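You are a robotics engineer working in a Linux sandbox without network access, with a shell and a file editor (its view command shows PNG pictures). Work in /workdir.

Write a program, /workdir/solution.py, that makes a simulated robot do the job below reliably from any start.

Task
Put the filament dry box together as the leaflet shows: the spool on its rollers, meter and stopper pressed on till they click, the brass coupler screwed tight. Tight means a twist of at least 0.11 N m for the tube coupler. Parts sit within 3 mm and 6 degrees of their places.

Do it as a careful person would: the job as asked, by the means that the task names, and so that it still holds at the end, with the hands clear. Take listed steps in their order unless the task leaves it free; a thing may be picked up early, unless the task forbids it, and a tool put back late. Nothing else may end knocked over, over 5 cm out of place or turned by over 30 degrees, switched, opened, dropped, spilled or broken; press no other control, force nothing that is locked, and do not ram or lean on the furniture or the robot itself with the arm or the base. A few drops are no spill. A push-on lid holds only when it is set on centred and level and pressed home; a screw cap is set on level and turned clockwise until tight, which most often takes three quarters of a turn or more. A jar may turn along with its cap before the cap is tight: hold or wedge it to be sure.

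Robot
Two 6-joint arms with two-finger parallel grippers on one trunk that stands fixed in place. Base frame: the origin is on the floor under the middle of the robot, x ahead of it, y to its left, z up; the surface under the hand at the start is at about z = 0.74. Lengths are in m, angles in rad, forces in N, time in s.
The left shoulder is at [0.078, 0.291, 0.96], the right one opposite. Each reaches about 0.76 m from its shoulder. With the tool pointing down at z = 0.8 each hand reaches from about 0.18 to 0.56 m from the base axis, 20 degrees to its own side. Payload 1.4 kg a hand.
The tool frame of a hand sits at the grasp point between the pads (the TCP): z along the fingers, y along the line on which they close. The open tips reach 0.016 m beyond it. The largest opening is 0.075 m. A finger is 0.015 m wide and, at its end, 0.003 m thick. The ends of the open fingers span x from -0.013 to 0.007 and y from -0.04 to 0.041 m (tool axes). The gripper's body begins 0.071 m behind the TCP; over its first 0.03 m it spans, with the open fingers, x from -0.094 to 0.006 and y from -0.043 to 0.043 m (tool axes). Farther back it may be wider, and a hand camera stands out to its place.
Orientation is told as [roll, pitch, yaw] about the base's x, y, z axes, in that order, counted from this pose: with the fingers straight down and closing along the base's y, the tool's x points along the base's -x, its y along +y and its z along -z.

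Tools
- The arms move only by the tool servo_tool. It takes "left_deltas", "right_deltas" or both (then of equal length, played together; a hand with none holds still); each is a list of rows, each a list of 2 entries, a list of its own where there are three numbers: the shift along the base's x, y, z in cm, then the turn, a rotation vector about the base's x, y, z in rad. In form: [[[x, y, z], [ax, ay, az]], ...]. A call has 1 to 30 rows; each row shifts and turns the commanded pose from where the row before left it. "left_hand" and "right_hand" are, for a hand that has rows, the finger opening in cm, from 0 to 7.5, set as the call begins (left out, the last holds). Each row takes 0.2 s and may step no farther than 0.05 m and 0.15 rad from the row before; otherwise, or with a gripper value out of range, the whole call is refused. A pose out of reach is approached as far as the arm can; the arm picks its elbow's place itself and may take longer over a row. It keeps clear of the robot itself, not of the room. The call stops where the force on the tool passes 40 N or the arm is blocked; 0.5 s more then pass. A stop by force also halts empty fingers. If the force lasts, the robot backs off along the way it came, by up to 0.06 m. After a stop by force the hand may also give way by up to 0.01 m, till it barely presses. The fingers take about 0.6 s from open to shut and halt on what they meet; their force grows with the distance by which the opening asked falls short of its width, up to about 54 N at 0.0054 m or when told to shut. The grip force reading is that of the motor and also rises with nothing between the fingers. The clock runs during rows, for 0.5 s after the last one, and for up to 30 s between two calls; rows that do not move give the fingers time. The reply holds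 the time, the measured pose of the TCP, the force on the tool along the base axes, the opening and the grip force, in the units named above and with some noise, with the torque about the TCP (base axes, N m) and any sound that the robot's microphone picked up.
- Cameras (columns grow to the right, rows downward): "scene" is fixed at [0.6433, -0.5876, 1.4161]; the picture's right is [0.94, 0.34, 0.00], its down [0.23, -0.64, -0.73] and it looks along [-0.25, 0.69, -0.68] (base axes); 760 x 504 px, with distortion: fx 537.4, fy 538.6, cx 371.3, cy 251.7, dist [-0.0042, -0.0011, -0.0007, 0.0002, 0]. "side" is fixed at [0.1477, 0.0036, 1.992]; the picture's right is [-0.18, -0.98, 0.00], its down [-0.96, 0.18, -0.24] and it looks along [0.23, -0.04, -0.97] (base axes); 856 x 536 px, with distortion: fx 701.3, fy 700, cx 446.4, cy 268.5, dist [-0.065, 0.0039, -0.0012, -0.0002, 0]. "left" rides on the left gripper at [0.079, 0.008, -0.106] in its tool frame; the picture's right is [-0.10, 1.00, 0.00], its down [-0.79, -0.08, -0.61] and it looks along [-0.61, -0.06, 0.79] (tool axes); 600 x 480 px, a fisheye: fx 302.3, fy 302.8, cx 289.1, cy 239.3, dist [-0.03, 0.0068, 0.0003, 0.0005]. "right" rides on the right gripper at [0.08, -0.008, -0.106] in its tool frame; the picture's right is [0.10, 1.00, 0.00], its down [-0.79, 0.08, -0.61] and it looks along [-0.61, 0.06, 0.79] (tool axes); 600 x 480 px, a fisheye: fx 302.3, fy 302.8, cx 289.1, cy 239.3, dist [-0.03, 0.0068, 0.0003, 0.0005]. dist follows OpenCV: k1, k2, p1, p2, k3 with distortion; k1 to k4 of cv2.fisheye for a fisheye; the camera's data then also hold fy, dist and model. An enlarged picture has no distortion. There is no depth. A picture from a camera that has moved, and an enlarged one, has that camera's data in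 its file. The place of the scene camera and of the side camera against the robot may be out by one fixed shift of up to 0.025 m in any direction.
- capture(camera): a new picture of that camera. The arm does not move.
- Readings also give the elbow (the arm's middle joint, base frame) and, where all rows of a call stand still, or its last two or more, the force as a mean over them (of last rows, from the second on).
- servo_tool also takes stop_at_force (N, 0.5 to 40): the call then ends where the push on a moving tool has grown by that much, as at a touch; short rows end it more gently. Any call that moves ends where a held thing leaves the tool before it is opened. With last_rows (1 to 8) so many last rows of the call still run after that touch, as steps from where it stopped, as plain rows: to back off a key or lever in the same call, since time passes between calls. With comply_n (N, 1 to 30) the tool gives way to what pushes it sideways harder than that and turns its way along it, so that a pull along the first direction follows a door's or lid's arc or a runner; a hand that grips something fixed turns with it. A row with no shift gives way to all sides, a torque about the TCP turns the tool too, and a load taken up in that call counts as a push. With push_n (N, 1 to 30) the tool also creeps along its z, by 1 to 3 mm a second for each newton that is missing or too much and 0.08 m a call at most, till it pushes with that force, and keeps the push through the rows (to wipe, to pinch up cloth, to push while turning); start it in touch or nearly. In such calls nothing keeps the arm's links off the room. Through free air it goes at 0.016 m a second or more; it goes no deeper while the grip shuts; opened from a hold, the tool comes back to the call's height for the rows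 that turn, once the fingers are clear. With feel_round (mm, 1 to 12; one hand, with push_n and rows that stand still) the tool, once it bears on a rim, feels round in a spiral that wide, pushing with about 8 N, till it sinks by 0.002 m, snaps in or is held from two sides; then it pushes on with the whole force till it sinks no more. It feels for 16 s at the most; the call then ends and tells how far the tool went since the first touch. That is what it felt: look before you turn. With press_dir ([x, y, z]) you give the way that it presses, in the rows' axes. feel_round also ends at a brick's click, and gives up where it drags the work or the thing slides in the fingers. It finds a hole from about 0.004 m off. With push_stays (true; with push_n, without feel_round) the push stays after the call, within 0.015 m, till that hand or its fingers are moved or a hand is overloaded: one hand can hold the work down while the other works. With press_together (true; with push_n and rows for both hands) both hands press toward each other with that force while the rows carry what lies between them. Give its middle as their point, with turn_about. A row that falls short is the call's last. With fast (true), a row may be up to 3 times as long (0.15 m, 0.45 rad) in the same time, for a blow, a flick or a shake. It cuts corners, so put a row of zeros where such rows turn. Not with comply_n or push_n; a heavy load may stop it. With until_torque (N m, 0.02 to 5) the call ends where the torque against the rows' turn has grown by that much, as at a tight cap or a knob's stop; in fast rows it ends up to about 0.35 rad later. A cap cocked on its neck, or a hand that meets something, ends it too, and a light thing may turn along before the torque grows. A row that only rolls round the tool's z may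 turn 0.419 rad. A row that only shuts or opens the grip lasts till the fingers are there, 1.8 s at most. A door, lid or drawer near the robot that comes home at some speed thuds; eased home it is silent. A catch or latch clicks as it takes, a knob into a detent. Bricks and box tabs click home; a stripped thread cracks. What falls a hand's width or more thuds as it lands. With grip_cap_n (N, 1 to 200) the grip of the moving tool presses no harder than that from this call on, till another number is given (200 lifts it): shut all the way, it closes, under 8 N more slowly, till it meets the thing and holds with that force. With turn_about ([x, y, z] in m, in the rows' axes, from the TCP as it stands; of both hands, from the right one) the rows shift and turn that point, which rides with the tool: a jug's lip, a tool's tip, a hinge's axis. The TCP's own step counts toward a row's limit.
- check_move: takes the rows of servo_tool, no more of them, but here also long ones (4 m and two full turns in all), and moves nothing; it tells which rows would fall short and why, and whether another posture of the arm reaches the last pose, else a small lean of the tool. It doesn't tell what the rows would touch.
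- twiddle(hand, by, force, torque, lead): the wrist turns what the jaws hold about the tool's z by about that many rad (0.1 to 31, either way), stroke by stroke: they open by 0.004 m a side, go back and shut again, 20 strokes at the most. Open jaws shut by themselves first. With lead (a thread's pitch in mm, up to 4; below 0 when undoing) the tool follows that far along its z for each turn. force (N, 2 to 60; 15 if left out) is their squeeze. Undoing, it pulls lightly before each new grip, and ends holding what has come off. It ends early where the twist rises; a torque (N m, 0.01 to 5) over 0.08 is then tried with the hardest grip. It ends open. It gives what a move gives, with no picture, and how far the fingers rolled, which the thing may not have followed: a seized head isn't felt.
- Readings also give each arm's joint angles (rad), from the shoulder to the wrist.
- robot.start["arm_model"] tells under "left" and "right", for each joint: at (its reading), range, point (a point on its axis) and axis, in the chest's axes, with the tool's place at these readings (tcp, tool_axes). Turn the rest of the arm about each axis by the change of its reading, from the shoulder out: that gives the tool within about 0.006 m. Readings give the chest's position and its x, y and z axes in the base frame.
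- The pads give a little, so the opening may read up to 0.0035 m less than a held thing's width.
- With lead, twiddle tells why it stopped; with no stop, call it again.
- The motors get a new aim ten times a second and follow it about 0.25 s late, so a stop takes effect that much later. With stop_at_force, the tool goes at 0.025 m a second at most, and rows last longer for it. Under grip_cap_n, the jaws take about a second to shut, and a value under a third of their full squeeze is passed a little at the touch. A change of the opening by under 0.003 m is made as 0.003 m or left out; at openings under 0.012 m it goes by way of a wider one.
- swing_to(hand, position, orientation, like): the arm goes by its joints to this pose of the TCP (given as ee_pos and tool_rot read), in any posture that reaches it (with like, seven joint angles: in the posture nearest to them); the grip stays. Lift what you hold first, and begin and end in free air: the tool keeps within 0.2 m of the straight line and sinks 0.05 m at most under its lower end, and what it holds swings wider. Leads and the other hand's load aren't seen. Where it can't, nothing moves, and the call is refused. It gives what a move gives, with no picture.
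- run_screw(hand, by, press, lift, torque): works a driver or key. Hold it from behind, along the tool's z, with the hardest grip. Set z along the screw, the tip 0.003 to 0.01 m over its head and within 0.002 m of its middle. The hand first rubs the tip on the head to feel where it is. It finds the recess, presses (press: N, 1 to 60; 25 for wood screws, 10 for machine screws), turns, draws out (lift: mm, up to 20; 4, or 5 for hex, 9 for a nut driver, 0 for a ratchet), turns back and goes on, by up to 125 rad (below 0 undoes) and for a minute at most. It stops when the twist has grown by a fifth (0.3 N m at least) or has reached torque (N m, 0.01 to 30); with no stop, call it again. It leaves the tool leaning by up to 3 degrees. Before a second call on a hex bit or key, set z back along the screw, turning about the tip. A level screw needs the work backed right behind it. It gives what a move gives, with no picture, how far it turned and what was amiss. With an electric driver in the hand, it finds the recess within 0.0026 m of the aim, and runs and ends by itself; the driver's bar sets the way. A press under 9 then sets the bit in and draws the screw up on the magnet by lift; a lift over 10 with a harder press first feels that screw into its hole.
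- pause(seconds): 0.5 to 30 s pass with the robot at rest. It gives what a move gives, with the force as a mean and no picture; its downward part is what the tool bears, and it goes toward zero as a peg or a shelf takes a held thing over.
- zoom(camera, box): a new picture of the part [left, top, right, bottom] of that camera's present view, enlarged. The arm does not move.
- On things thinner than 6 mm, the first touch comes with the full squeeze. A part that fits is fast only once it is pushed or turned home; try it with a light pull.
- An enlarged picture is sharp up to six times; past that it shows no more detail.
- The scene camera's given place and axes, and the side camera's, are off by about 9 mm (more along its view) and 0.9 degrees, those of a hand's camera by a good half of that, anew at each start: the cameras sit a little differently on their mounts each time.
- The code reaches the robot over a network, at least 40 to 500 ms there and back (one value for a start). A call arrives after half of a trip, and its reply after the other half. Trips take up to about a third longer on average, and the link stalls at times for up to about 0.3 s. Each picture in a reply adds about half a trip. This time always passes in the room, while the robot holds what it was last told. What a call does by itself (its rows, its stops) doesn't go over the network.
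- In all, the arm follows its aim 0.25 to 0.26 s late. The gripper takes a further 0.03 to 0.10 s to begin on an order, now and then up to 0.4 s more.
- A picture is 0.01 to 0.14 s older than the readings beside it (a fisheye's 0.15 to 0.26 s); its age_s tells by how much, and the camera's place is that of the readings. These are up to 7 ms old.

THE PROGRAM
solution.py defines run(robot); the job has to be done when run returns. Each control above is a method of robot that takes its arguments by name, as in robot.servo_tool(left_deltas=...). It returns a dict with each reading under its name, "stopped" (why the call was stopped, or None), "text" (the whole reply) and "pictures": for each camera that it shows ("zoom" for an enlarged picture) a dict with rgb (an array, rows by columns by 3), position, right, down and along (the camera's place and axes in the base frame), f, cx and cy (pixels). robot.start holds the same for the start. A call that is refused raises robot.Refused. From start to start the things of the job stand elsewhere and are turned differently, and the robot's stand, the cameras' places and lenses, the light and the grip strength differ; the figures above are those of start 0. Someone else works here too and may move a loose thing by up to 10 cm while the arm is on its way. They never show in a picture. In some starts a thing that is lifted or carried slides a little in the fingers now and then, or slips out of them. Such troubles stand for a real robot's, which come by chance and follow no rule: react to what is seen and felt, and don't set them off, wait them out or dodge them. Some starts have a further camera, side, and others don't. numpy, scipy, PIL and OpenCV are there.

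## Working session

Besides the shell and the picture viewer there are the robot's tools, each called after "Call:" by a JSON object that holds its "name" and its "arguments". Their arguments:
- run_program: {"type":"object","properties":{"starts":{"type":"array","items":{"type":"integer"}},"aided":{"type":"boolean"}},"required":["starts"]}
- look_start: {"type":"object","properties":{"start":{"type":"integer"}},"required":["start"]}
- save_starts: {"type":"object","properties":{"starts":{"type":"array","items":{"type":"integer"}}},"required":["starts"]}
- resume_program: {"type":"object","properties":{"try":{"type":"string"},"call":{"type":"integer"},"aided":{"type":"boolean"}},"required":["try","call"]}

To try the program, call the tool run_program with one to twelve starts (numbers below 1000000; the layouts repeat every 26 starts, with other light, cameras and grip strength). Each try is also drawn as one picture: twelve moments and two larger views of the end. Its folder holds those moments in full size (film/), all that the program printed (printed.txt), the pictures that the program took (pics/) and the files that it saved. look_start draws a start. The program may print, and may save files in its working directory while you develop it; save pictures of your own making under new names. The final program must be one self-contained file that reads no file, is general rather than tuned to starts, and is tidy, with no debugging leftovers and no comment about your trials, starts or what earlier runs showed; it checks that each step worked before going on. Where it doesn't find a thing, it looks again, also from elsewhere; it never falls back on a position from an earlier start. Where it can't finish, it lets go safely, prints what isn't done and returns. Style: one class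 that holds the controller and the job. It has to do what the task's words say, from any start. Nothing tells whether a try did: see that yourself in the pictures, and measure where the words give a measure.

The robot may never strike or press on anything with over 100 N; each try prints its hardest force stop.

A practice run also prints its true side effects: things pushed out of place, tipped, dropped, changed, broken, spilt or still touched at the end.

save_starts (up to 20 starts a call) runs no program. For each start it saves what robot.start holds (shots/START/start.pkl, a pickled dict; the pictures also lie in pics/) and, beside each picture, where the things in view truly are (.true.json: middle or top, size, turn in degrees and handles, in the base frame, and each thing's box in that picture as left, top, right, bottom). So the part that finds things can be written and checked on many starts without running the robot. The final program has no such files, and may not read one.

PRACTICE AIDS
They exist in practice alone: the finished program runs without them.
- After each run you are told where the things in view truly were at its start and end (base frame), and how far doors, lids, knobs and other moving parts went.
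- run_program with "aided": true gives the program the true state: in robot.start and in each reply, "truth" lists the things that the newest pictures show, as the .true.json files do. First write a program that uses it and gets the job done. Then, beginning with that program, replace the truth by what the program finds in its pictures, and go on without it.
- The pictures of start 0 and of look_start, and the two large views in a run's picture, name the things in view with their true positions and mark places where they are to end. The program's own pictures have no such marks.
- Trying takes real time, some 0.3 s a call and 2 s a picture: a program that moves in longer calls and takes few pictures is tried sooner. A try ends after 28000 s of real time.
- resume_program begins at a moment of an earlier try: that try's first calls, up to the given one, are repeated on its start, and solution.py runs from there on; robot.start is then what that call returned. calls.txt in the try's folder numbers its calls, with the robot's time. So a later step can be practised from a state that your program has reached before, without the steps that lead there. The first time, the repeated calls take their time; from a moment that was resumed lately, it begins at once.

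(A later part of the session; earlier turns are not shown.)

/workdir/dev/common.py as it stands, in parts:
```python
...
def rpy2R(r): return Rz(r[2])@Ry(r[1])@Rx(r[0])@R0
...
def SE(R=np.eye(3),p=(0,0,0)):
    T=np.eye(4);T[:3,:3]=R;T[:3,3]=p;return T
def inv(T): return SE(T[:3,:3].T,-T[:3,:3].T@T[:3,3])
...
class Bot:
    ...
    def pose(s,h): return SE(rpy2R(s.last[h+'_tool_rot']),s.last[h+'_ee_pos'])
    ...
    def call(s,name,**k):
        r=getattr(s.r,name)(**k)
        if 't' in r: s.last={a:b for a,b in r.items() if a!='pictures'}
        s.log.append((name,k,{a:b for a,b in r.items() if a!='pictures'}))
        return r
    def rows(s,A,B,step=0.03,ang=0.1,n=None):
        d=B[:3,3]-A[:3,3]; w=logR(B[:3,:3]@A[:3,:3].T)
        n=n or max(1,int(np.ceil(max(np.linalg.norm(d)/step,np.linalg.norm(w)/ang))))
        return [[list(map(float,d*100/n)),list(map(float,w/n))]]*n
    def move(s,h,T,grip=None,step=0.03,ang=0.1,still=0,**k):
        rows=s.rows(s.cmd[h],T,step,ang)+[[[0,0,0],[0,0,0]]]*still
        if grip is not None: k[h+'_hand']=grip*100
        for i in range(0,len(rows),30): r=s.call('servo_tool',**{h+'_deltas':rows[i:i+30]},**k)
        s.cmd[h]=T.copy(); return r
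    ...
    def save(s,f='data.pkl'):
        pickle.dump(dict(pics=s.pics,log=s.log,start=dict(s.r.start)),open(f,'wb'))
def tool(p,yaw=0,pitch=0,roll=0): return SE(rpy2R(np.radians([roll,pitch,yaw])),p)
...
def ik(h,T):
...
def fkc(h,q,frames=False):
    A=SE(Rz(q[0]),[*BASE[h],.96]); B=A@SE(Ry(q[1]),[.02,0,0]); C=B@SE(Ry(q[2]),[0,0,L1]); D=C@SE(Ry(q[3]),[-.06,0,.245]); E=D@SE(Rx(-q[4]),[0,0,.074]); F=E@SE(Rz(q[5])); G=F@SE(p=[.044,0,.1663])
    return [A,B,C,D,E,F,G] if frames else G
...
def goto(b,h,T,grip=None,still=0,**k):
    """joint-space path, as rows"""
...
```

View /workdir/start0/pics/000_scene.png

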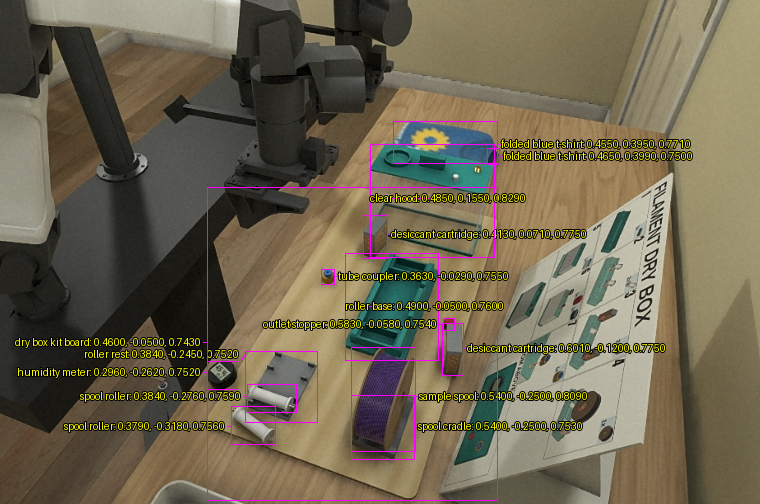

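```bash
cd /workdir && ls tmp shots/0 shots/0/pics && python3 -c "
import json
for t in json.load(open('shots/0/pics/000_side.true.json')) if isinstance(json.load(open('shots/0/pics/000_side.true.json')),list) else json.load(open('shots/0/pics/000_side.true.json')).items(): print(t)
"
```

```text
shots/0:
pics
start.pkl

shots/0/pics:
000_left.json
000_left.png
000_left.true.json
000_right.json
000_right.png
000_right.true.json
000_scene.json
000_scene.png
000_scene.true.json
000_side.json
000_side.png
000_side.true.json

tmp:
kin.pkl
m.png
m2.png
m_scene0.png
m_scene1.png
m_side0.png
m_side1.png
('time_s', 0.0)
('things', [{'name': 'roller base', 'centre': [0.49, -0.05, 0.76], 'size': [0.204, 0.096, 0.029], 'yaw': -90.0, 'tilt': 0, 'foot_top_z': [0.746, 0.775], 'box': [378, 226, 472, 288]}, {'name': 'spool roller', 'centre': [0.379, -0.318, 0.756], 'size': [0.021, 0.073, 0.021], 'yaw': -105.0, 'tilt': 0, 'foot_top_z': [0.746, 0.767], 'box': [587, 264, 599, 289]}, {'name': 'desiccant cartridge', 'centre': [0.601, -0.12, 0.775], 'size': [0.022, 0.05, 0.058], 'yaw': -166.0, 'tilt': 0, 'foot_top_z': [0.746, 0.804], 'box': [449, 170, 478, 200]}, {'name': 'spool roller', 'centre': [0.384, -0.276, 0.759], 'size': [0.021, 0.073, 0.021], 'yaw': -90.0, 'tilt': 4, 'foot_top_z': [0.748, 0.771]}, {'name': 'desiccant cartridge', 'centre': [0.413, 0.071, 0.775], 'size': [0.022, 0.05, 0.058], 'yaw': -9.0, 'tilt': 0, 'foot_top_z': [0.746, 0.804], 'box': [361, 293, 392, 312]}, {'name': 'sample spool', 'centre': [0.54, -0.25, 0.809], 'size': [0.12, 0.044, 0.12], 'yaw': -90.0, 'tilt': 0, 'foot_top_z': [0.749, 0.87], 'box': [506, 174, 578, 221]}, {'name': 'clear hood', 'centre': [0.485, 0.155, 0.829], 'size': [0.198, 0.088, 0.167], 'yaw': 0.0, 'tilt': 0, 'foot_top_z': [0.746, 0.913], 'box':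 [279, 195, 358, 328]}, {'name': 'humidity meter', 'centre': [0.296, -0.262, 0.752], 'size': [0.041, 0.041, 0.016], 'yaw': -25.0, 'tilt': 11, 'foot_top_z': [0.739, 0.764], 'box': [560, 327, 580, 346]}, {'name': 'outlet stopper', 'centre': [0.583, -0.058, 0.754], 'size': [0.017, 0.017, 0.016], 'yaw': 7.0, 'tilt': 0, 'foot_top_z': [0.746, 0.761], 'box': [427, 199, 437, 210]}, {'name': 'tube coupler', 'centre': [0.363, -0.029, 0.755], 'size': [0.022, 0.022, 0.018], 'yaw': -176.0, 'tilt': 0, 'foot_top_z': [0.746, 0.764], 'box': [432, 315, 444, 328]}, {'name': 'roller rest', 'centre': [0.384, -0.245, 0.752], 'size': [0.096, 0.068, 0.012], 'yaw': -90.0, 'tilt': 0, 'foot_top_z': [0.746, 0.758]}, {'name': 'dry box kit board', 'centre': [0.46, -0.05, 0.743], 'size': [0.57, 0.3, 0.006], 'yaw': -90.0, 'tilt': 0, 'foot_top_z': [0.74, 0.746], 'box': [277, 169, 603, 376]}, {'name': 'spool cradle', 'centre': [0.54, -0.25, 0.753], 'size': [0.088, 0.06, 0.015], 'yaw': -90.0, 'tilt': 0, 'foot_top_z': [0.746, 0.761], 'box': [536, 213, 565, 224]}, {'name': 'folded blue t-shirt', 'centre': [0.455, 0.395, 0.771], 'size': [0.189, 0.229, 0.021], 'yaw': -89.0, 'tilt': 0, 'foot_top_z': [0.761, 0.782], 'box': [139, 249, 243, 379]}, {'name': 'folded blue t-shirt', 'centre': [0.465, 0.399, 0.75], 'size': [0.189, 0.229, 0.021], 'yaw': -91.0, 'tilt': 0, 'foot_top_z': [0.738, 0.762], 'box': [149, 250, 243, 375]}])
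```

View /workdir/start0/pics/000_side.png

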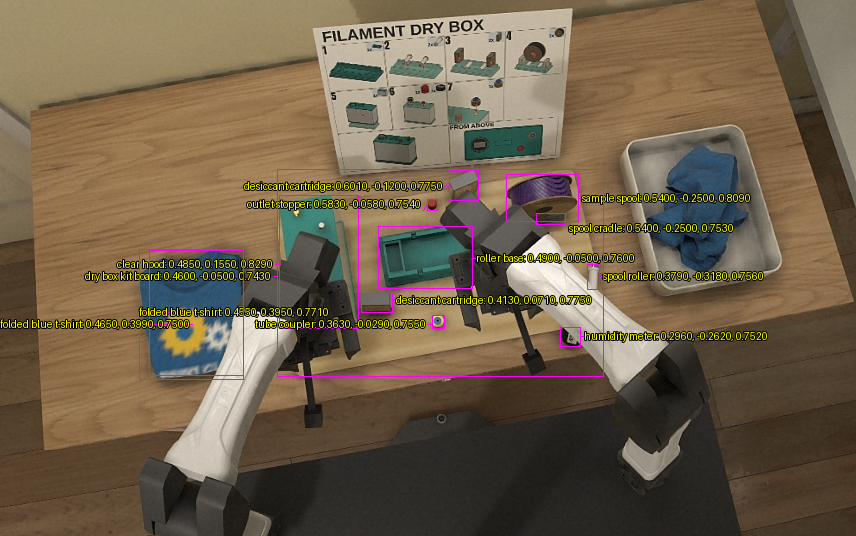

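View /workdir/tmp/m_side0.png

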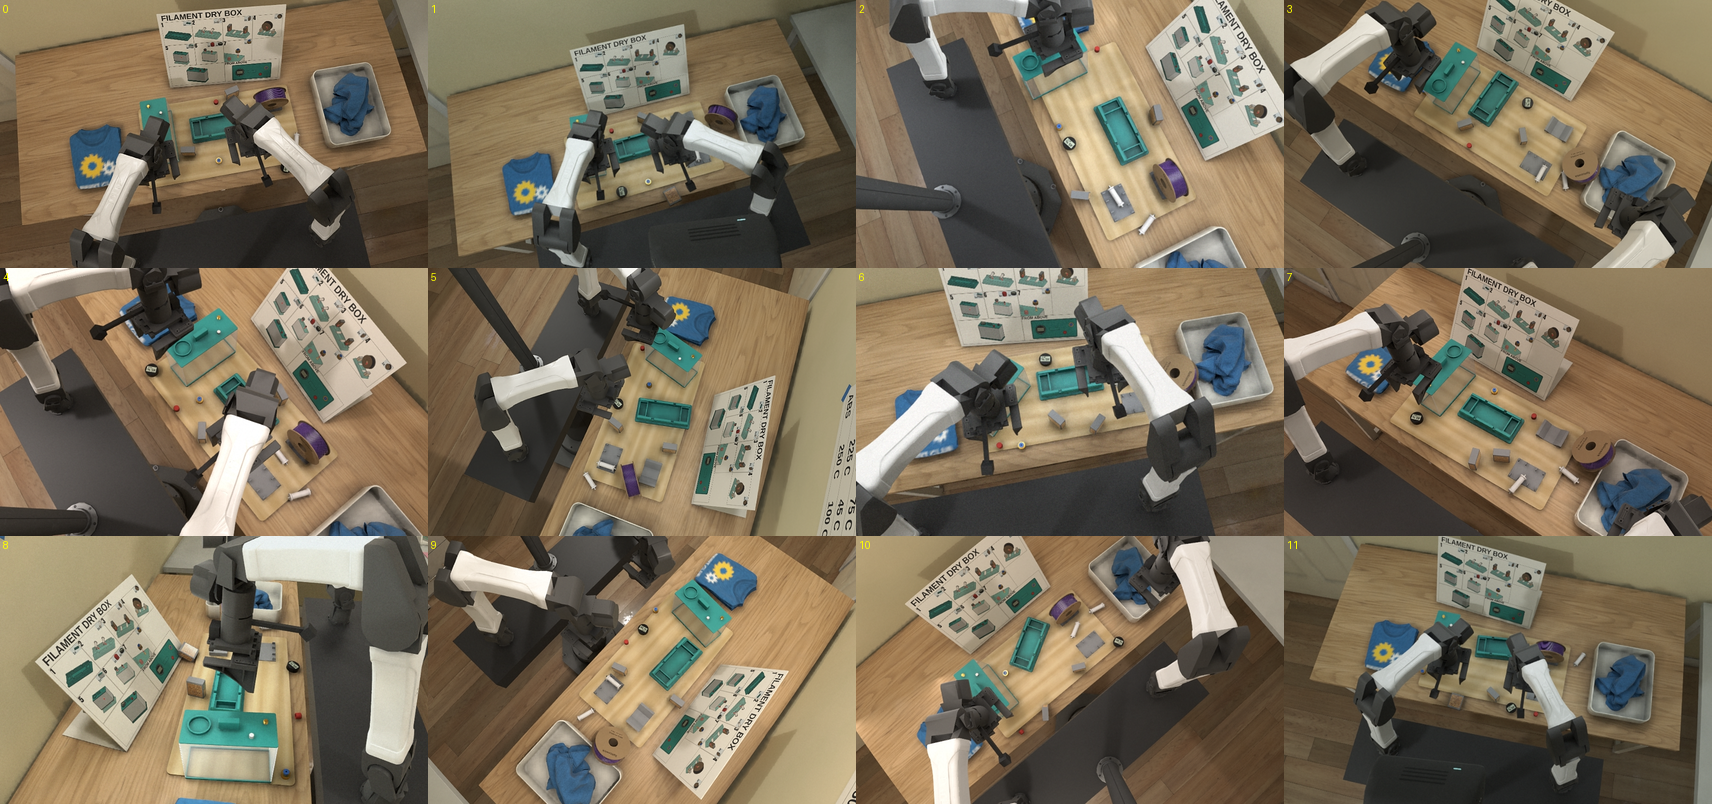

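View /workdir/tmp/m_side1.png

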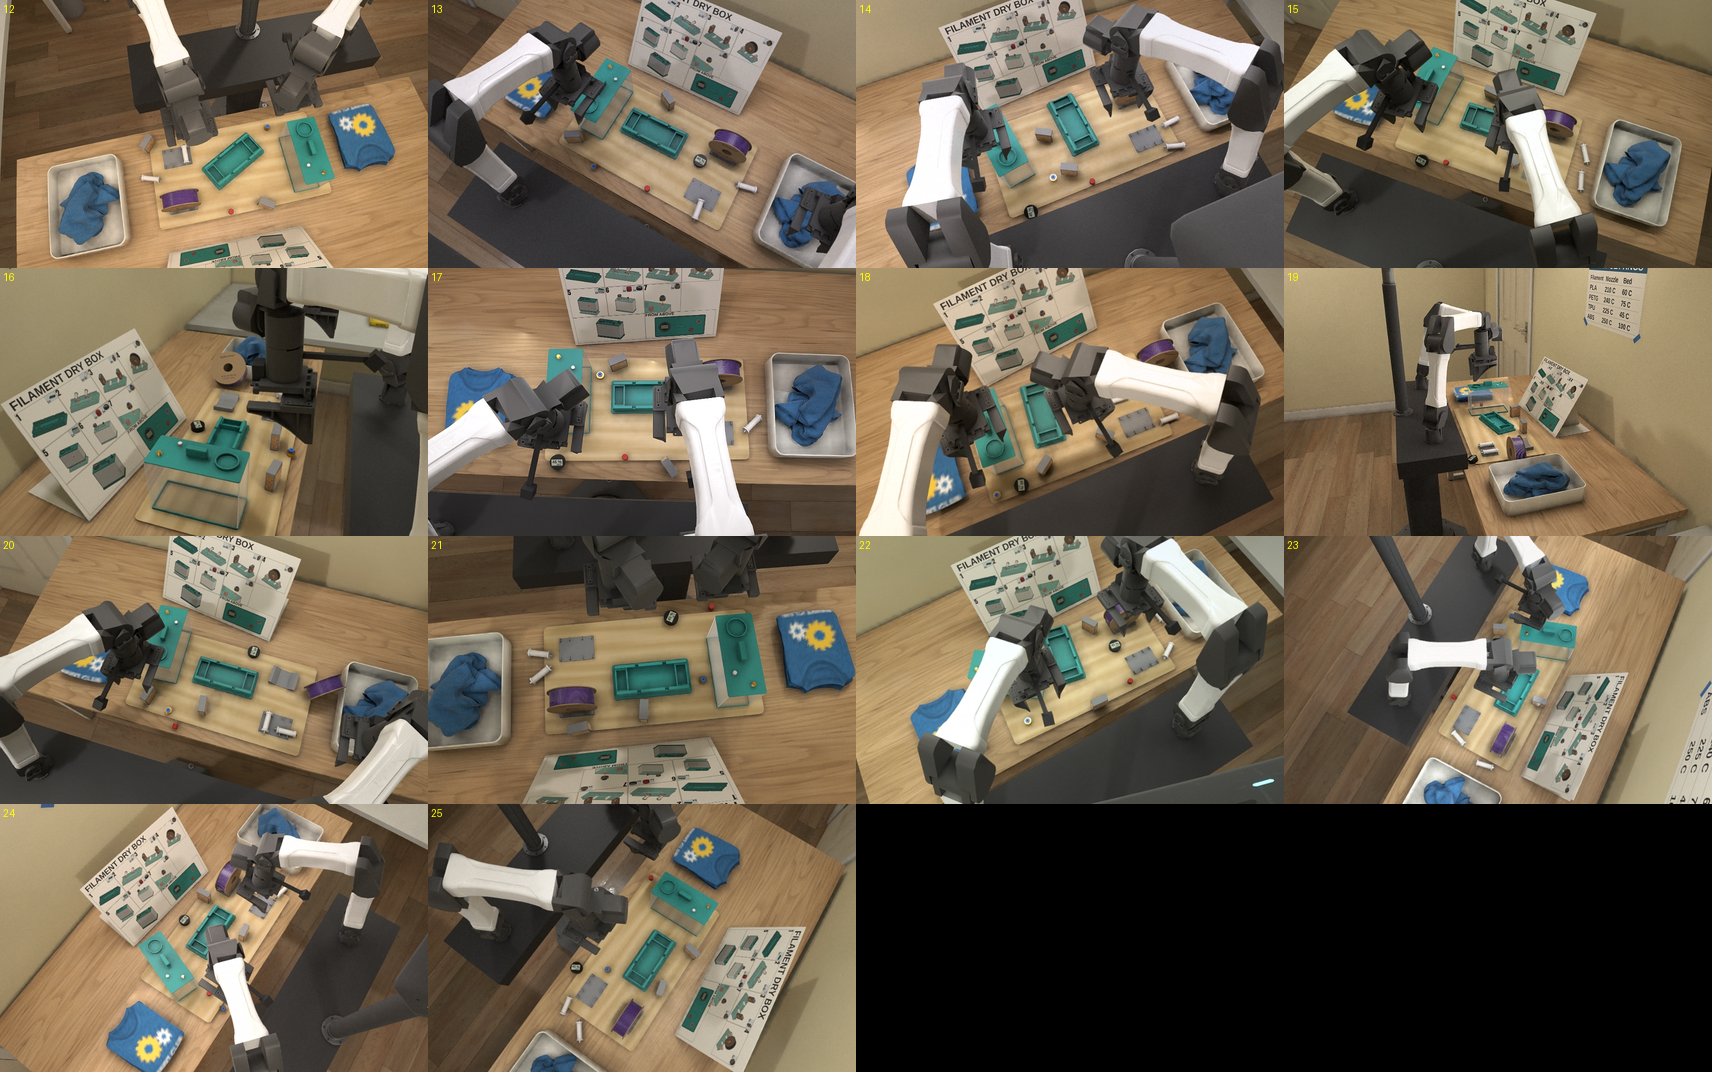

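```bash
cd /workdir && python3 - <<'E'
import json,glob
for s in range(26):
    T={}
    for cam in('side','scene','left','right'):
        for t in json.load(open(f'shots/{s}/pics/000_{cam}.true.json'))['things']:
            T[(t['name'],tuple(t['centre']))]=t
    o=[]
    for n,k in(('roller base','B'),('clear hood','H'),('sample spool','S'),('spool roller','R'),('desiccant cartridge','C'),('humidity meter','M'),('outlet stopper','P'),('tube coupler','K')):
        for t in T.values():
            if t['name']==n: o.append(f"{k}({t['centre'][0]*100:.0f},{t['centre'][1]*100:.0f}"+(f",{t['yaw']:.0f}" if k in 'BHSRC' else '')+(f",t{t['tilt']}" if t['tilt'] else '')+')')
    print(s,' '.join(o))
E
```

```text
0 B(49,-5,-90) H(48,16,0) S(54,-25,-90) R(38,-32,-105) R(38,-28,-90,t4) C(60,-12,-166) C(41,7,-9) M(30,-26,t11) P(58,-6) K(36,-3)
1 B(44,1,-89) H(46,20,-4) S(45,-32,51,t45) R(35,-19,84,t8) R(36,-27,-100,t11) C(54,-3,-39) C(22,-5,44,t90) M(28,12) P(53,10) K(29,2)
2 B(49,0,-90) H(38,26,4,t4) S(54,-20,-90) R(43,-29,-63,t7) R(38,-18,-172,t11) C(60,-1,165) C(29,-13,-120,t9) M(33,3) P(54,28) K(32,9)
3 B(51,7,177) H(47,21,-1) S(44,-32,136,t70) R(38,-30,-50,t146) R(35,-22,92,t12) C(43,-10,130) C(36,10,-130) M(55,-5) P(31,5) K(40,30,t18)
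4 B(49,2,-88) H(48,22,2) S(54,-18,-88) R(47,-16,-2,t11) R(44,-28,67,t13) C(58,-2,-13) C(33,2,-37) M(32,28) P(31,14) K(38,12)
5 B(46,3,12) H(42,23,-19) S(44,-25,125,t5) R(30,-29,42,t66) R(33,-23,-88,t4) C(31,-8,-109) C(52,-9,101) M(28,1) P(28,26) K(36,12)
6 B(46,-15,-90) H(42,7,137) S(40,-48,140,t67) R(34,-41,137,t34) R(42,-32,-177,t11) C(30,-21,45) C(33,-9,-51) M(54,-9) P(29,9) K(28,2)
7 B(48,5,-88) H(50,23,178) S(54,-28,176,t53) R(45,-26,-7,t6) R(34,-14,-99,t3) C(34,0,109) C(39,-6,-153) M(35,25) P(56,-7) K(57,9)
8 B(38,-4,-88) H(35,20,-175) S(43,-36,-79,t27) R(34,-35,-151,t13) R(28,-39,101,t64) C(47,-2,-100) C(54,-19,172,t64) M(20,-17,t11) P(18,3,t90) K(22,21)
9 B(56,4,-93) H(52,22,-10) S(58,-34,-163,t54) R(43,-17,-90,t4) R(44,-32,161) C(66,-8,-87) C(42,-12,-76) M(38,6) P(36,-2) K(36,16)
10 B(49,-6,120) H(44,16,0) S(49,-25,-90) R(43,-36,-10,t6) R(42,-24,-151,t11) C(24,5,-127,t9) C(29,-15,-25) M(27,-33) P(24,18,t90) K(46,8)
11 B(54,1,-85) H(49,22,-1) S(54,-19,-91) R(47,-17,-164,t11) R(55,-32,-119) C(34,-0,146) C(28,13,44,t90) M(30,-8,t13) P(30,-18) K(38,29)
12 B(38,-15,-63) H(44,6,-1) S(48,-34,-91) R(33,-31,-91,t4) R(38,-43,-19,t167) C(55,-9,145) C(27,-42,-129) M(25,-22,t15) P(55,-20) K(30,-1)
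13 B(44,8,91) H(44,26,0) S(49,-15,-90) R(42,-25,-167,t6) R(29,-15,-83,t3) C(55,9,150) C(30,29,-148) M(42,-9) P(27,1) K(25,19,t19)
14 B(42,1,-175) H(39,23,10) S(44,-20,-89) R(31,-29,6,t12) R(23,-26,159,t67) C(27,7,-26) C(40,11,-29) M(20,22,t16) P(22,2) K(27,12)
15 B(44,0,-90) H(48,21,-6) S(49,-20,-90) R(44,-32,-63) R(35,-33,102) C(53,3,-9) C(34,-10,134) M(25,18,t11) P(27,10) K(39,29,t21)
16 B(48,-11,-89) H(47,10,1) S(56,-44,13,t53) R(37,-27,-89,t4) R(37,-41,160,t6) C(34,-15,2) C(32,-1,170) M(57,-16) P(61,-5,t90) K(30,-13)
17 B(45,-18,-88) H(43,2,2) S(50,-38,-88) R(42,-34,164,t11) R(38,-48,15,t101) C(25,-25,-54,t9) C(54,-9,-155) M(25,6,t17) P(27,-12) K(50,-4)
18 B(40,3,175) H(38,17,-2) S(42,-37,85,t33) R(35,-21,-4,t11) R(24,-32,-3,t10) C(26,-12,136) C(25,8,35) M(22,16) P(43,24) K(22,23)
19 B(38,-1,-76) H(38,16,0) S(37,-37,-90,t31) R(28,-22,-90,t4) R(28,-28,-90,t4) C(50,5,99) C(48,-12,-1) M(20,-31,t15) P(37,23) K(31,24,t24)
20 B(48,-11,-92) H(51,9,3) S(51,-42,126,t17) R(37,-27,-92,t4) R(35,-33,1,t3) C(35,11,-103) C(36,-6,97) M(59,-18) P(28,0,t90) K(32,4)
21 B(44,-10,-90) H(44,10,0) S(49,-30,-90) R(40,-39,-137,t124) R(34,-40,-15,t6) C(56,-29,9) C(53,-13,83) M(27,-3) P(25,9) K(46,3)
22 B(45,-13,-9) H(44,6,54) S(46,-36,-93) R(29,-44,31,t13) R(43,-49,90,t169) C(49,-25,121) C(25,-14,-4) M(39,-29) P(26,-27) K(31,7)
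23 B(39,-6,-91) H(41,14,-162) S(44,-26,-91) R(42,-37,-80,t124) R(29,-33,70) C(49,-8,-81) C(23,11,-66) M(23,0) P(20,-20,t90) K(24,20)
24 B(49,-10,-89) H(52,11,160) S(54,-30,-89) R(35,-38,-11,t8) R(46,-32,98,t11) C(58,-20,-86) C(38,-15,7) M(59,-8) P(36,10) K(29,12,t20)
25 B(49,-10,-89) H(48,11,1) S(54,-30,-89) R(43,-42,39) R(35,-38,-167,t8) C(60,0,78) C(58,-16,13) M(30,-26,t11) P(32,16) K(39,-20)
```

```bash
cd /workdir && cat > tmp/k.py <<'E'
import sys; sys.path.insert(0,'dev')
from common import *
np.set_printoptions(suppress=True,precision=3,linewidth=170)
def jac(h,q):
    F=fkc(h,q,True); ax=[F[0][:3,2],F[1][:3,1],F[2][:3,1],F[3][:3,1],-F[4][:3,0],F[5][:3,2]]; p=F[6][:3,3]
    return np.array([np.r_[np.cross(a,p-f[:3,3]),a] for a,f in zip(ax,F)]).T
for s in (1,8,16):
    D=pickle.load(open(f'runs/008_start{s}/data.pkl','rb'))
    if s==1: print(D['log'][5][2]['text'])
    for H in('left','right'):
        L=[];TT=[];DQ=[];prev=None
        for name,k,r in D['log']:
            if 'cmd' in r and r['cmd'][0]==H:
                h,T=r['cmd']; P=SE(rpy2R(r[h+'_tool_rot']),r[h+'_ee_pos']); q=ik(h,P); qc=ik(h,T)
                tau=-jac(h,q).T@np.r_[r[h+'_ft_force'],r[h+'_wrist_torque']]
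                if prev is not None: L.append(qc-q);TT.append(tau);DQ.append(q-prev)
                prev=q
        L=np.array(L);TT=np.array(TT);DQ=np.array(DQ)
        K=(L*TT).sum(0)/(L*L).sum(0)
        print(s,H,'K',K,'res mrad',(L-TT/K).std(0)*1000)
        sg=np.sign(DQ); 
        print('   band',(L*sg).mean(0)*1000,'sd',(L*sg).std(0)*1000,'bias',(L-sg*(L*sg).mean(0)).mean(0)*1000)
        if s==1 and H=='left': print(np.c_[L*1000,DQ].round(2))
E
python3 tmp/k.py
```

```text
5.98 times; it has an f, cx and cy of its own
1 left K [ 17.704 -22.998  59.125 -24.524   0.014   2.766] res mrad [  15.688   13.044    9.025   35.267 6887.051   45.081]
   band [ 7.163 20.075 18.989 13.621 14.008 15.674] sd [3.362 7.015 8.004 6.268 2.857 4.917] bias [ 2.051 -1.799  0.198 -1.516 -1.11   2.523]
[[ -8.59 -28.97  39.55 -31.81  15.69 -17.16  -1.34  -0.17   0.23  -0.54   0.06  -0.25]
 [ -4.61  16.61 -18.01  14.04 -15.98 -11.78  -0.06   0.7   -0.89   0.53  -0.12  -1.09]
 [  5.87 -24.29   8.62 -11.64  -9.16 -14.64   0.08  -0.39   0.68  -0.41  -0.07  -0.1 ]
 [  9.24  18.63 -17.78  15.4  -19.23  22.04   0.04   0.08  -0.23   0.44  -0.3    2.73]
 [  9.51 -12.67  14.87 -13.52  11.7  -18.67   0.03  -0.56   0.53  -0.5    0.3   -0.76]
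 [ -7.11  18.59 -21.67  12.21  11.8  -17.61  -0.17   0.41  -0.39   0.15   0.37  -1.17]
 [ 10.72 -20.93  -0.49  17.65 -18.75  17.43   0.33  -0.11  -0.01   0.18  -0.65   1.72]
 [  3.03  15.99 -16.   -19.35  12.41  -8.08  -0.51   0.16  -0.17  -0.13   0.54  -0.41]
 [  8.7  -11.7   13.47 -10.66 -13.81 -13.07   0.16  -0.45   0.47  -0.04  -0.21  -0.01]
 [  6.3   13.89 -20.35   9.45 -13.05 -15.51   0.1    0.39  -0.31   0.12  -0.18  -0.13]
 [ -5.63  18.98 -11.95 -10.84  10.29 -16.15  -0.32   0.32  -0.49  -0.02   0.18  -1.5 ]
 [ 12.1  -26.97  21.71   7.22 -14.69  -6.32   0.36  -0.32   0.49   0.18  -0.02  -0.43]
 [-10.31   3.37  17.66 -13.66  14.85  12.8   -0.12   0.     0.05  -0.3    0.2    1.43]
 [ -3.62 -16.61 -20.95  16.77  10.8   -8.87  -0.04  -0.12  -0.02   0.3    0.03  -1.37]
 [ 11.04  12.93 -17.29 -13.17 -16.46  18.86   0.35   0.09  -0.16  -0.06  -0.18   1.31]
 [  7.97  30.09 -38.29  24.79 -15.85  18.76   0.13   0.12  -0.11   0.2   -0.45   0.64]
 [ -4.87 -23.31  18.3  -17.67  13.37  15.12  -0.39  -0.35   0.47  -0.7    0.49   0.02]
 [ -4.63  21.39 -19.15  12.22   9.13 -15.96  -0.23   0.48  -0.61   0.47   0.04  -1.91]
 [ -6.66  27.44 -22.54  14.26  17.42  14.44  -0.07   0.15  -0.1    0.04   0.2    0.93]
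 [  8.06 -34.66  21.09  -0.14 -10.78  20.06   0.16  -0.12   0.18   0.02  -0.13   1.42]
 [ -2.2   22.3  -20.12  11.44 -16.23 -12.77  -0.13   0.1   -0.16   0.05  -0.19  -1.07]
 [  9.06 -26.27  24.59   4.32  13.84 -13.82   0.3   -0.38   0.3    0.05   0.28  -0.73]
 [ 10.96 -15.13  12.3  -11.31 -16.88  30.57   1.32  -0.01   0.22  -0.01  -0.18   0.72]]
1 right K [ 20.575 -23.438  69.694 -52.149   0.524   3.831] res mrad [ 10.996  14.097   6.432  13.772 216.371  27.448]
   band [ 5.648 19.432 17.128 12.028 14.032 12.314] sd [4.035 3.739 6.215 3.03  2.943 3.753] bias [ 0.648 -0.242 -2.598  0.78   0.112 -1.026]
8 left K [ 20.999 -13.442  65.121 -11.515   2.033   3.563] res mrad [14.367 34.215  8.885 79.635 63.588 36.625]
   band [ 4.217 20.754 15.303 14.155 15.49  14.192] sd [3.151 7.797 6.55  4.052 3.282 3.149] bias [-0.298 -2.814  0.238  0.654 -0.308  1.111]
8 right K [ 25.246 -20.6    65.022 -13.928  -0.26    6.076] res mrad [  8.538  11.823   6.166  56.553 433.184  16.045]
   band [ 7.036 18.382 16.583 15.646 14.329 16.383] sd [2.717 4.177 4.915 5.961 5.712 3.481] bias [-1.145 -0.353 -2.139 -3.287  1.341 -0.316]
16 left K [ 32.428 -21.245  79.823 -33.103  -0.863   2.331] res mrad [  8.922  19.558   6.622  29.606 109.631  60.379]
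   band [ 7.581 22.677 13.325 15.243 14.647 15.9  ] sd [2.232 8.999 9.601 3.748 3.671 3.063] bias [ 1.369 -0.42  -2.79  -1.742 -1.784 -0.479]
16 right K [ 20.992 -19.597  53.371 -26.96    1.024   2.963] res mrad [ 11.455  11.631   6.988  29.282 106.904  31.718]
   band [ 5.387 20.93  17.937 14.39  14.606 12.391] sd [ 2.797  5.086 13.475  6.047  2.727  5.037] bias [ 1.123  1.885 -9.644 -0.302  0.418  2.969]
```

```bash
cd /workdir && cat > tmp/k.py <<'E'
import sys; sys.path.insert(0,'dev')
from common import *
np.set_printoptions(suppress=True,precision=3,linewidth=170)
def jac(h,q):
    F=fkc(h,q,True); ax=[F[0][:3,2],F[1][:3,1],F[2][:3,1],F[3][:3,1],-F[4][:3,0],F[5][:3,2]]; p=F[6][:3,3]
    return np.array([np.r_[np.cross(a,p-f[:3,3]),a] for a,f in zip(ax,F)]).T
for s in (1,8,16):
    D=pickle.load(open(f'runs/008_start{s}/data.pkl','rb'))
    for H in('left','right'):
        L=[];W=[];JJ=[]
        for name,k,r in D['log']:
            if 'cmd' in r and r['cmd'][0]==H:
                h,T=r['cmd']; P=SE(rpy2R(r[h+'_tool_rot']),r[h+'_ee_pos']); q=ik(h,P); qc=ik(h,T)
                L.append(qc-q);JJ.append(jac(h,q));W.append(np.r_[r[h+'_ft_force'],r[h+'_wrist_torque']]); txt=r['text']
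        L=np.array(L);W=np.array(W);JJ=np.array(JJ)
        A=-np.linalg.inv(JJ).transpose(0,2,1)*L[:,None,:]
        for nm,sl in(('F',slice(0,3)),('T',slice(3,6))):
            a=A[:,sl].reshape(-1,6); b=W[:,sl].ravel(); K=np.linalg.lstsq(a,b,rcond=None)[0]
            print(s,H,nm,K,'rms',b.std(),(a@K-b).std())
        A=-np.linalg.pinv(JJ[:,:3]).transpose(0,2,1)*L[:,None,:]
        a=A.reshape(-1,6); b=W[:,:3].ravel(); K=np.linalg.lstsq(a,b,rcond=None)[0]; print('  pinv',K,(a@K-b).std())
print(txt)
print(np.c_[L*1000,W].round(2))
E
python3 tmp/k.py
```

```text
1 left F [12.669 20.926 17.288 -0.16  16.203 -5.673] rms 2.5206921448064397 0.8347735192881348
1 left T [-1.32  -0.362  0.224  1.353  2.525  1.884] rms 0.04554115626090588 0.02745441162033903
  pinv [ 15.719  12.716 107.234  19.28   -4.314  12.867] 1.175696293130073
1 right F [25.919 25.57  16.981  5.524 -2.366  1.446] rms 2.4594661545612087 0.6065761417574891
1 right T [ 3.293  0.533 -0.605  2.22   2.121  1.947] rms 0.042393430294077 0.02392478289310191
  pinv [ 24.027  11.074 119.394  -0.285   0.15   56.027] 1.0703936116146164
8 left F [12.655 19.202 21.051 -5.022  5.739  1.048] rms 2.423648519291056 0.8894837083641739
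8 left T [-3.196  0.154 -0.225  1.504  2.139  1.584] rms 0.03820605884017305 0.02110402254702045
  pinv [ 13.996  14.937 127.027  33.259  -1.176  43.715] 1.1641380059708342
8 right F [21.065 23.982 16.329  1.153 -7.289  1.75 ] rms 2.241492403387628 0.7744915307406451
8 right T [ 0.112  0.182 -0.044  1.942  1.815  2.049] rms 0.04685951390283383 0.02575966857857557
  pinv [ 35.55   10.741 107.183   5.432   3.7    78.206] 0.8268733844540149
16 left F [18.778 21.979 12.901  2.688 17.334  4.062] rms 2.8428150172359476 1.0057659930982223
16 left T [-2.056  0.229 -0.108  1.287  2.757  2.645] rms 0.049802077402255486 0.026086030916061334
  pinv [ 32.68    7.311 147.289   2.155 -16.231 -40.906] 1.2481661602234688
16 right F [17.067 24.716 12.871  4.082  1.86   1.648] rms 2.3710818882922737 0.7429515808506785
16 right T [-1.976 -0.148 -0.072  2.041  2.433  1.515] rms 0.043156467764131755 0.023853005391171755
  pinv [22.366  9.99  91.717  1.74  -0.651 -5.813] 0.8942678257265636
t: 219.5
left_ee_pos: [0.2474, 0.4993, 0.978]
left_tool_rot: [0.008, 0.016, 0.791]
left_ft_force: [1.0, 0.5, 0.6]
left_wrist_torque: [0.0, 0.01, 0.05]
left_opening: 0.0749
left_finger_force: 0.0
left_joint angles: [-0.808, 0.187, 0.0, 1.632, 1.339, 1.581, -0.017]
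left_elbow: [0.1078, 0.3501, 1.2191]
right_ee_pos: [0.2557, -0.5038, 0.9763]
right_tool_rot: [0.012, -0.002, -0.754]
right_ft_force: [3.5, -2.2, 1.5]
right_wrist_torque: [-0.02, -0.05, 0.03]
right_opening: 0.0749
right_finger_force: 0.0
right_joint angles: [-0.805, 0.206, 0.0, 1.613, 1.321, 1.559, -0.051]
right_elbow: [0.111, -0.3531, 1.218]
right joints allow a turn about the tool's z of: [2.094, -2.094]
chest position: [-0.0001, 0.0001, 0.96]
chest axes: [[1.0, 0.0, 0.0], [0.0, 1.0, 0.0], [0.0, 0.0, 1.0]]
[[ -5.96  17.49 -24.09  16.75   2.47  30.43  -3.     2.2   -2.5   -0.02   0.01   0.06]
 [  0.86  26.29 -37.36  -4.96  17.42  10.13  -3.8   -0.5   -2.1   -0.08   0.04   0.02]
 [  6.11  25.67 -28.45  18.58 -14.52 -11.65  -3.4   -2.9   -2.     0.07  -0.01  -0.03]
 [ -5.18 -20.88  13.74 -17.07 -17.3   13.15   2.4    2.4    1.4    0.02   0.08   0.01]
 [  1.03  23.41 -24.89  13.31  16.48 -11.47  -2.9   -3.2   -2.6    0.    -0.06   0.02]
 [  7.25 -26.41  12.18 -16.43 -15.32  10.76   3.7    2.6    1.3    0.     0.04   0.04]
 [ -1.99  23.02 -16.17 -14.49  12.63  -7.08  -5.8   -0.9   -1.2   -0.05   0.    -0.04]
 [ -4.52 -22.81  17.07 -15.09  18.46 -12.21   3.8    0.9    1.    -0.05   0.04  -0.06]
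 [  7.55 -20.83  11.47 -14.82 -14.4   18.28   3.7    0.4    1.4   -0.01   0.05   0.02]
 [ -4.56  24.41 -33.12  21.37 -15.06  19.01  -4.6   -1.6   -2.1    0.02  -0.05   0.05]
 [ -9.03 -12.3   13.6  -16.05  18.71 -10.73   2.8    0.4    2.2   -0.04   0.05  -0.07]
 [  9.98  20.39 -27.5   13.75 -14.48 -10.29  -2.4   -1.4   -3.     0.    -0.06  -0.03]
 [ -2.86 -17.49  13.52 -15.    14.1   17.34   2.9   -0.8    2.5   -0.04   0.02   0.  ]
 [  9.16  20.41   9.31 -14.76 -20.68  -7.74   1.    -0.2    1.2    0.04   0.08  -0.01]
 [  4.9   14.16 -18.55  10.86  11.2    9.56  -2.3   -1.6   -0.8    0.    -0.11   0.02]
 [ -3.91  31.23 -40.72  24.27  16.73 -10.14  -4.4    1.    -2.2   -0.03  -0.03  -0.06]
 [  8.33 -19.08  11.11 -15.89 -13.79  14.52   4.1    0.4    1.6    0.05   0.04   0.03]
 [  6.7   26.9  -30.45  16.37 -11.79  -8.85  -3.8   -1.    -1.1    0.07  -0.06  -0.02]
 [ -1.33 -14.37  13.51  -7.29  12.59  -3.18   2.1    0.3    1.9    0.     0.02  -0.05]
 [  3.63  20.38 -27.16 -15.57  -8.69  11.65  -3.    -2.1   -0.5    0.     0.04   0.06]
 [  7.9   -9.08  -0.4   21.77 -14.47  13.17   2.2    0.8    0.7    0.05  -0.03   0.04]
 [  9.56  17.23 -25.67 -16.04  12.56  16.51  -2.4   -1.9   -1.4   -0.08   0.     0.03]
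 [ -4.91  20.28 -23.84  10.98 -12.49  -8.81  -4.3   -0.7   -1.5    0.03   0.    -0.03]
 [ -2.64 -24.37  14.9   10.85 -12.09  28.76   3.5   -2.2    1.5   -0.02  -0.05   0.03]]
```

```bash
cd /workdir && cat > solution.py <<'E'
import sys; sys.path.insert(0,'/workdir/dev')
from common import *
np.set_printoptions(suppress=True,precision=1,linewidth=170)
def run(robot):
    b=Bot(robot); h='right'; rec=[]
    def q(): return ik(h,b.pose(h))
    def note(tag,r):
        qc=ik(h,b.cmd[h]); rec.append((tag,qc,q(),r[h+'_ft_force'],r[h+'_wrist_torque'],r['t'],r['stopped']))
        print(tag,r['t'],'lag',(qc-q())*1000,'p',b.pose(h)[:3,3]*1000,'F',r[h+'_ft_force'],r[h+'_wrist_torque'],r['stopped'] or '')
    def jgo(qc,n=1,still=0,**k):
        T=fkc(h,qc); rows=b.rows(b.cmd[h],T,n=n)+[[[0,0,0],[0,0,0]]]*still
        r=b.call('servo_tool',**{h+'_deltas':rows},**k); b.cmd[h]=T; return r
    goto(b,'left',tool([0.25,0.5,0.98],yaw=45))
    r=goto(b,h,tool([0.33,-0.13,0.88],yaw=30),grip=0); note('go',r)
    print(b.pose(h), r[h+'_ee_pos'], r[h+'_tool_rot'], r[h+'_joint angles'])
    note('pause',b.call('pause',seconds=2))
    qc=ik(h,b.cmd[h])
    for sg,n in((1,12),(-1,14),(1,14)):
        for i in range(n):
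            qc=qc+sg*np.array([2,4,4,4,4,4])*1e-3; note('ramp',jgo(qc))
        note('pause',b.call('pause',seconds=2))
    r=goto(b,h,tool([0.35,-0.13,0.79],yaw=30)); note('go',r)
    T=b.cmd[h].copy()
    for i in range(25):
        T[2,3]-=0.003; r=b.move(h,T,still=2); note('down',r)
        if r[h+'_ft_force'][2]>25 or r['stopped']: break
    note('go',goto(b,h,tool([0.35,-0.13,0.79],yaw=30)))
    note('stop',b.move(h,tool([0.35,-0.13,0.72],yaw=30),step=0.005,stop_at_force=6)); print(b.last['text'])
    note('zero',b.move(h,b.cmd[h],still=2))
    note('up',b.move(h,tool([0.35,-0.13,0.75],yaw=30),still=2))
    note('push',b.move(h,b.cmd[h],still=10,push_n=15)); print(b.last['text'])
    note('zero',b.move(h,b.cmd[h],still=2))
    note('up',b.move(h,tool([0.35,-0.13,0.80],yaw=30),still=2))
    pickle.dump(rec,open('rec.pkl','wb')); b.save()
E
```

```text
(no output)
```

Call:
{"name": "run_program", "arguments": {"starts": [0], "aided": true}}

```text
start 0: the program ran to its end; ended at 98 s after 79 calls; force stops 0; side effects: none; picture: runs/009_start0/film.png
truly, at the start (base frame, m): roller base middle [0.49, -0.05, 0.76], turned -90.0 degrees; spool roller middle [0.379, -0.318, 0.756], turned -105.0 degrees; desiccant cartridge middle [0.601, -0.12, 0.775], turned -166.0 degrees; spool roller middle [0.384, -0.276, 0.759], turned -90.0 degrees; desiccant cartridge middle [0.413, 0.071, 0.775], turned -9.0 degrees; sample spool middle [0.54, -0.25, 0.809], turned -90.0 degrees; clear hood middle [0.485, 0.155, 0.829], turned 0.0 degrees; humidity meter middle [0.296, -0.262, 0.752], turned -25.0 degrees; outlet stopper middle [0.583, -0.058, 0.754], turned 7.0 degrees; tube coupler middle [0.363, -0.029, 0.755], turned -176.0 degrees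; roller rest middle [0.384, -0.245, 0.752], turned -90.0 degrees; dry box kit board middle [0.46, -0.05, 0.743], turned -90.0 degrees; spool cradle middle [0.54, -0.25, 0.753], turned -90.0 degrees; folded blue t-shirt middle [0.455, 0.395, 0.771], turned -89.0 degrees; folded blue t-shirt middle [0.465, 0.399, 0.75], turned -91.0 degrees
truly, at the end (base frame, m): roller base middle [0.49, -0.05, 0.76], turned -90.0 degrees; spool roller middle [0.382, -0.308, 0.757], turned -105.0 degrees; desiccant cartridge middle [0.601, -0.12, 0.775], turned -166.0 degrees; spool roller middle [0.384, -0.276, 0.759], turned -90.0 degrees; desiccant cartridge middle [0.413, 0.071, 0.775], turned -9.0 degrees; sample spool middle [0.54, -0.25, 0.809], turned -90.0 degrees; clear hood middle [0.485, 0.155, 0.829], turned 0.0 degrees; humidity meter middle [0.296, -0.262, 0.752], turned -25.0 degrees; outlet stopper middle [0.583, -0.058, 0.754], turned 7.0 degrees; tube coupler middle [0.363, -0.029, 0.755], turned -176.0 degrees; roller rest middle [0.384, -0.245, 0.752], turned -90.0 degrees; dry box kit board middle [0.46, -0.05, 0.743], turned -90.0 degrees; spool cradle middle [0.54, -0.25, 0.753], turned -90.0 degrees; folded blue t-shirt middle [0.455, 0.395, 0.771], turned -89.0 degrees; folded blue t-shirt middle [0.465, 0.399, 0.75], turned -91.0 degrees; dry box leaflet middle [0.751, -0.115, 0.873], turned -95.0 degrees
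d by as much as was asked; the commanded pose now lies on the row's line, as far along as the tool got
t: 89.6
left_ee_pos: [0.2521, 0.4998, 0.9792]
left_tool_rot: [-0.009, -0.007, 0.789]
left_ft_force: [0.0, -0.3, 0.0]
left_wrist_torque: [-0.04, 0.02, 0.03]
left_opening: 0.075
left_finger_force: 0.0
left_joint angles: [-0.808, 0.18, 0.0, 1.63, 1.325, 1.562, -0.017]
left_elbow: [0.1069, 0.3491, 1.2201]
right_ee_pos: [0.3519, -0.1227, 0.7624]
right_tool_rot: [0.012, -0.021, 0.52]
right_ft_force: [-0.5, 0.5, 3.9]
right_wrist_torque: [0.01, -0.07, 0.01]
right_opening: 0.0
right_finger_force: 41.5
right_joint angles: [0.538, 0.682, 0.0, 1.822, 0.616, 1.559, 0.017]
right_elbow: [0.2201, -0.2049, 1.165]
right joints allow a turn about the tool's z of: [2.094, -2.094]
chest position: [0.0001, -0.0001, 0.9599]
chest axes: [[1.0, 0.0, 0.0], [0.0, 1.0, 0.0], [0.0, 0.0, 1.0]]
stopped in row 11 (right hand): the force on the tool changed by as much as was asked; the commanded pose now lies on the row's line, as far along as the tool got
zero 90.8 lag [  -8.4  112.2   15.7 -106.7  -11.6  -12. ] p [ 351.9 -122.7  762.5] F [-1.0, -0.2, 1.4] [-0.05, -0.02, 0.02] 
up 92.3 lag [  -7.4   71.    21.1 -100.8  -12.1  -11. ] p [ 345.8 -126.7  780.1] F [-1.1, 1.0, -2.9] [0.01, 0.01, -0.02] 
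push 95.1 lag [ -9.1  23.3  17.2  -5.2 -11.4 -12.7] p [ 356.2 -119.9  760.3] F [-1.4, -0.7, 13.5] [0.04, -0.05, 0.02] 
t: 95.1
left_ee_pos: [0.2521, 0.4998, 0.9792]
left_tool_rot: [-0.009, -0.007, 0.789]
left_ft_force: [0.3, 0.3, -0.4]
left_mean force: [-0.03, -0.2, -0.02]
left_wrist_torque: [-0.02, 0.01, 0.02]
left_opening: 0.075
left_finger_force: 0.1
left_joint angles: [-0.808, 0.18, 0.0, 1.63, 1.325, 1.562, -0.017]
left_elbow: [0.1069, 0.3491, 1.2201]
right_ee_pos: [0.3562, -0.1199, 0.7603]
right_tool_rot: [0.012, -0.035, 0.52]
right_ft_force: [-1.4, -0.7, 13.5]
right_mean force: [-1.09, -0.49, 4.5]
right_wrist_torque: [0.04, -0.05, 0.02]
right_opening: 0.0
right_finger_force: 41.5
right_joint angles: [0.539, 0.691, 0.0, 1.815, 0.6, 1.559, 0.017]
right_elbow: [0.2222, -0.2029, 1.1629]
right joints allow a turn about the tool's z of: [2.094, -2.094]
chest position: [-0.0, -0.0001, 0.9599]
chest axes: [[1.0, 0.0, 0.0002], [0.0, 1.0, 0.0], [-0.0002, 0.0, 1.0]]
zero 96.4 lag [ -9.1  23.3  17.2  -5.2 -11.4 -12.7] p [ 356.2 -119.9  760.3] F [-2.5, -0.9, 14.6] [0.01, -0.05, -0.02] 
up 97.9 lag [ -8.1 -66.8 -21.   81.  -12.1  -9.7] p [ 347.1 -125.7  771.9] F [0.7, 0.3, -2.7] [0.03, -0.03, -0.01]
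```

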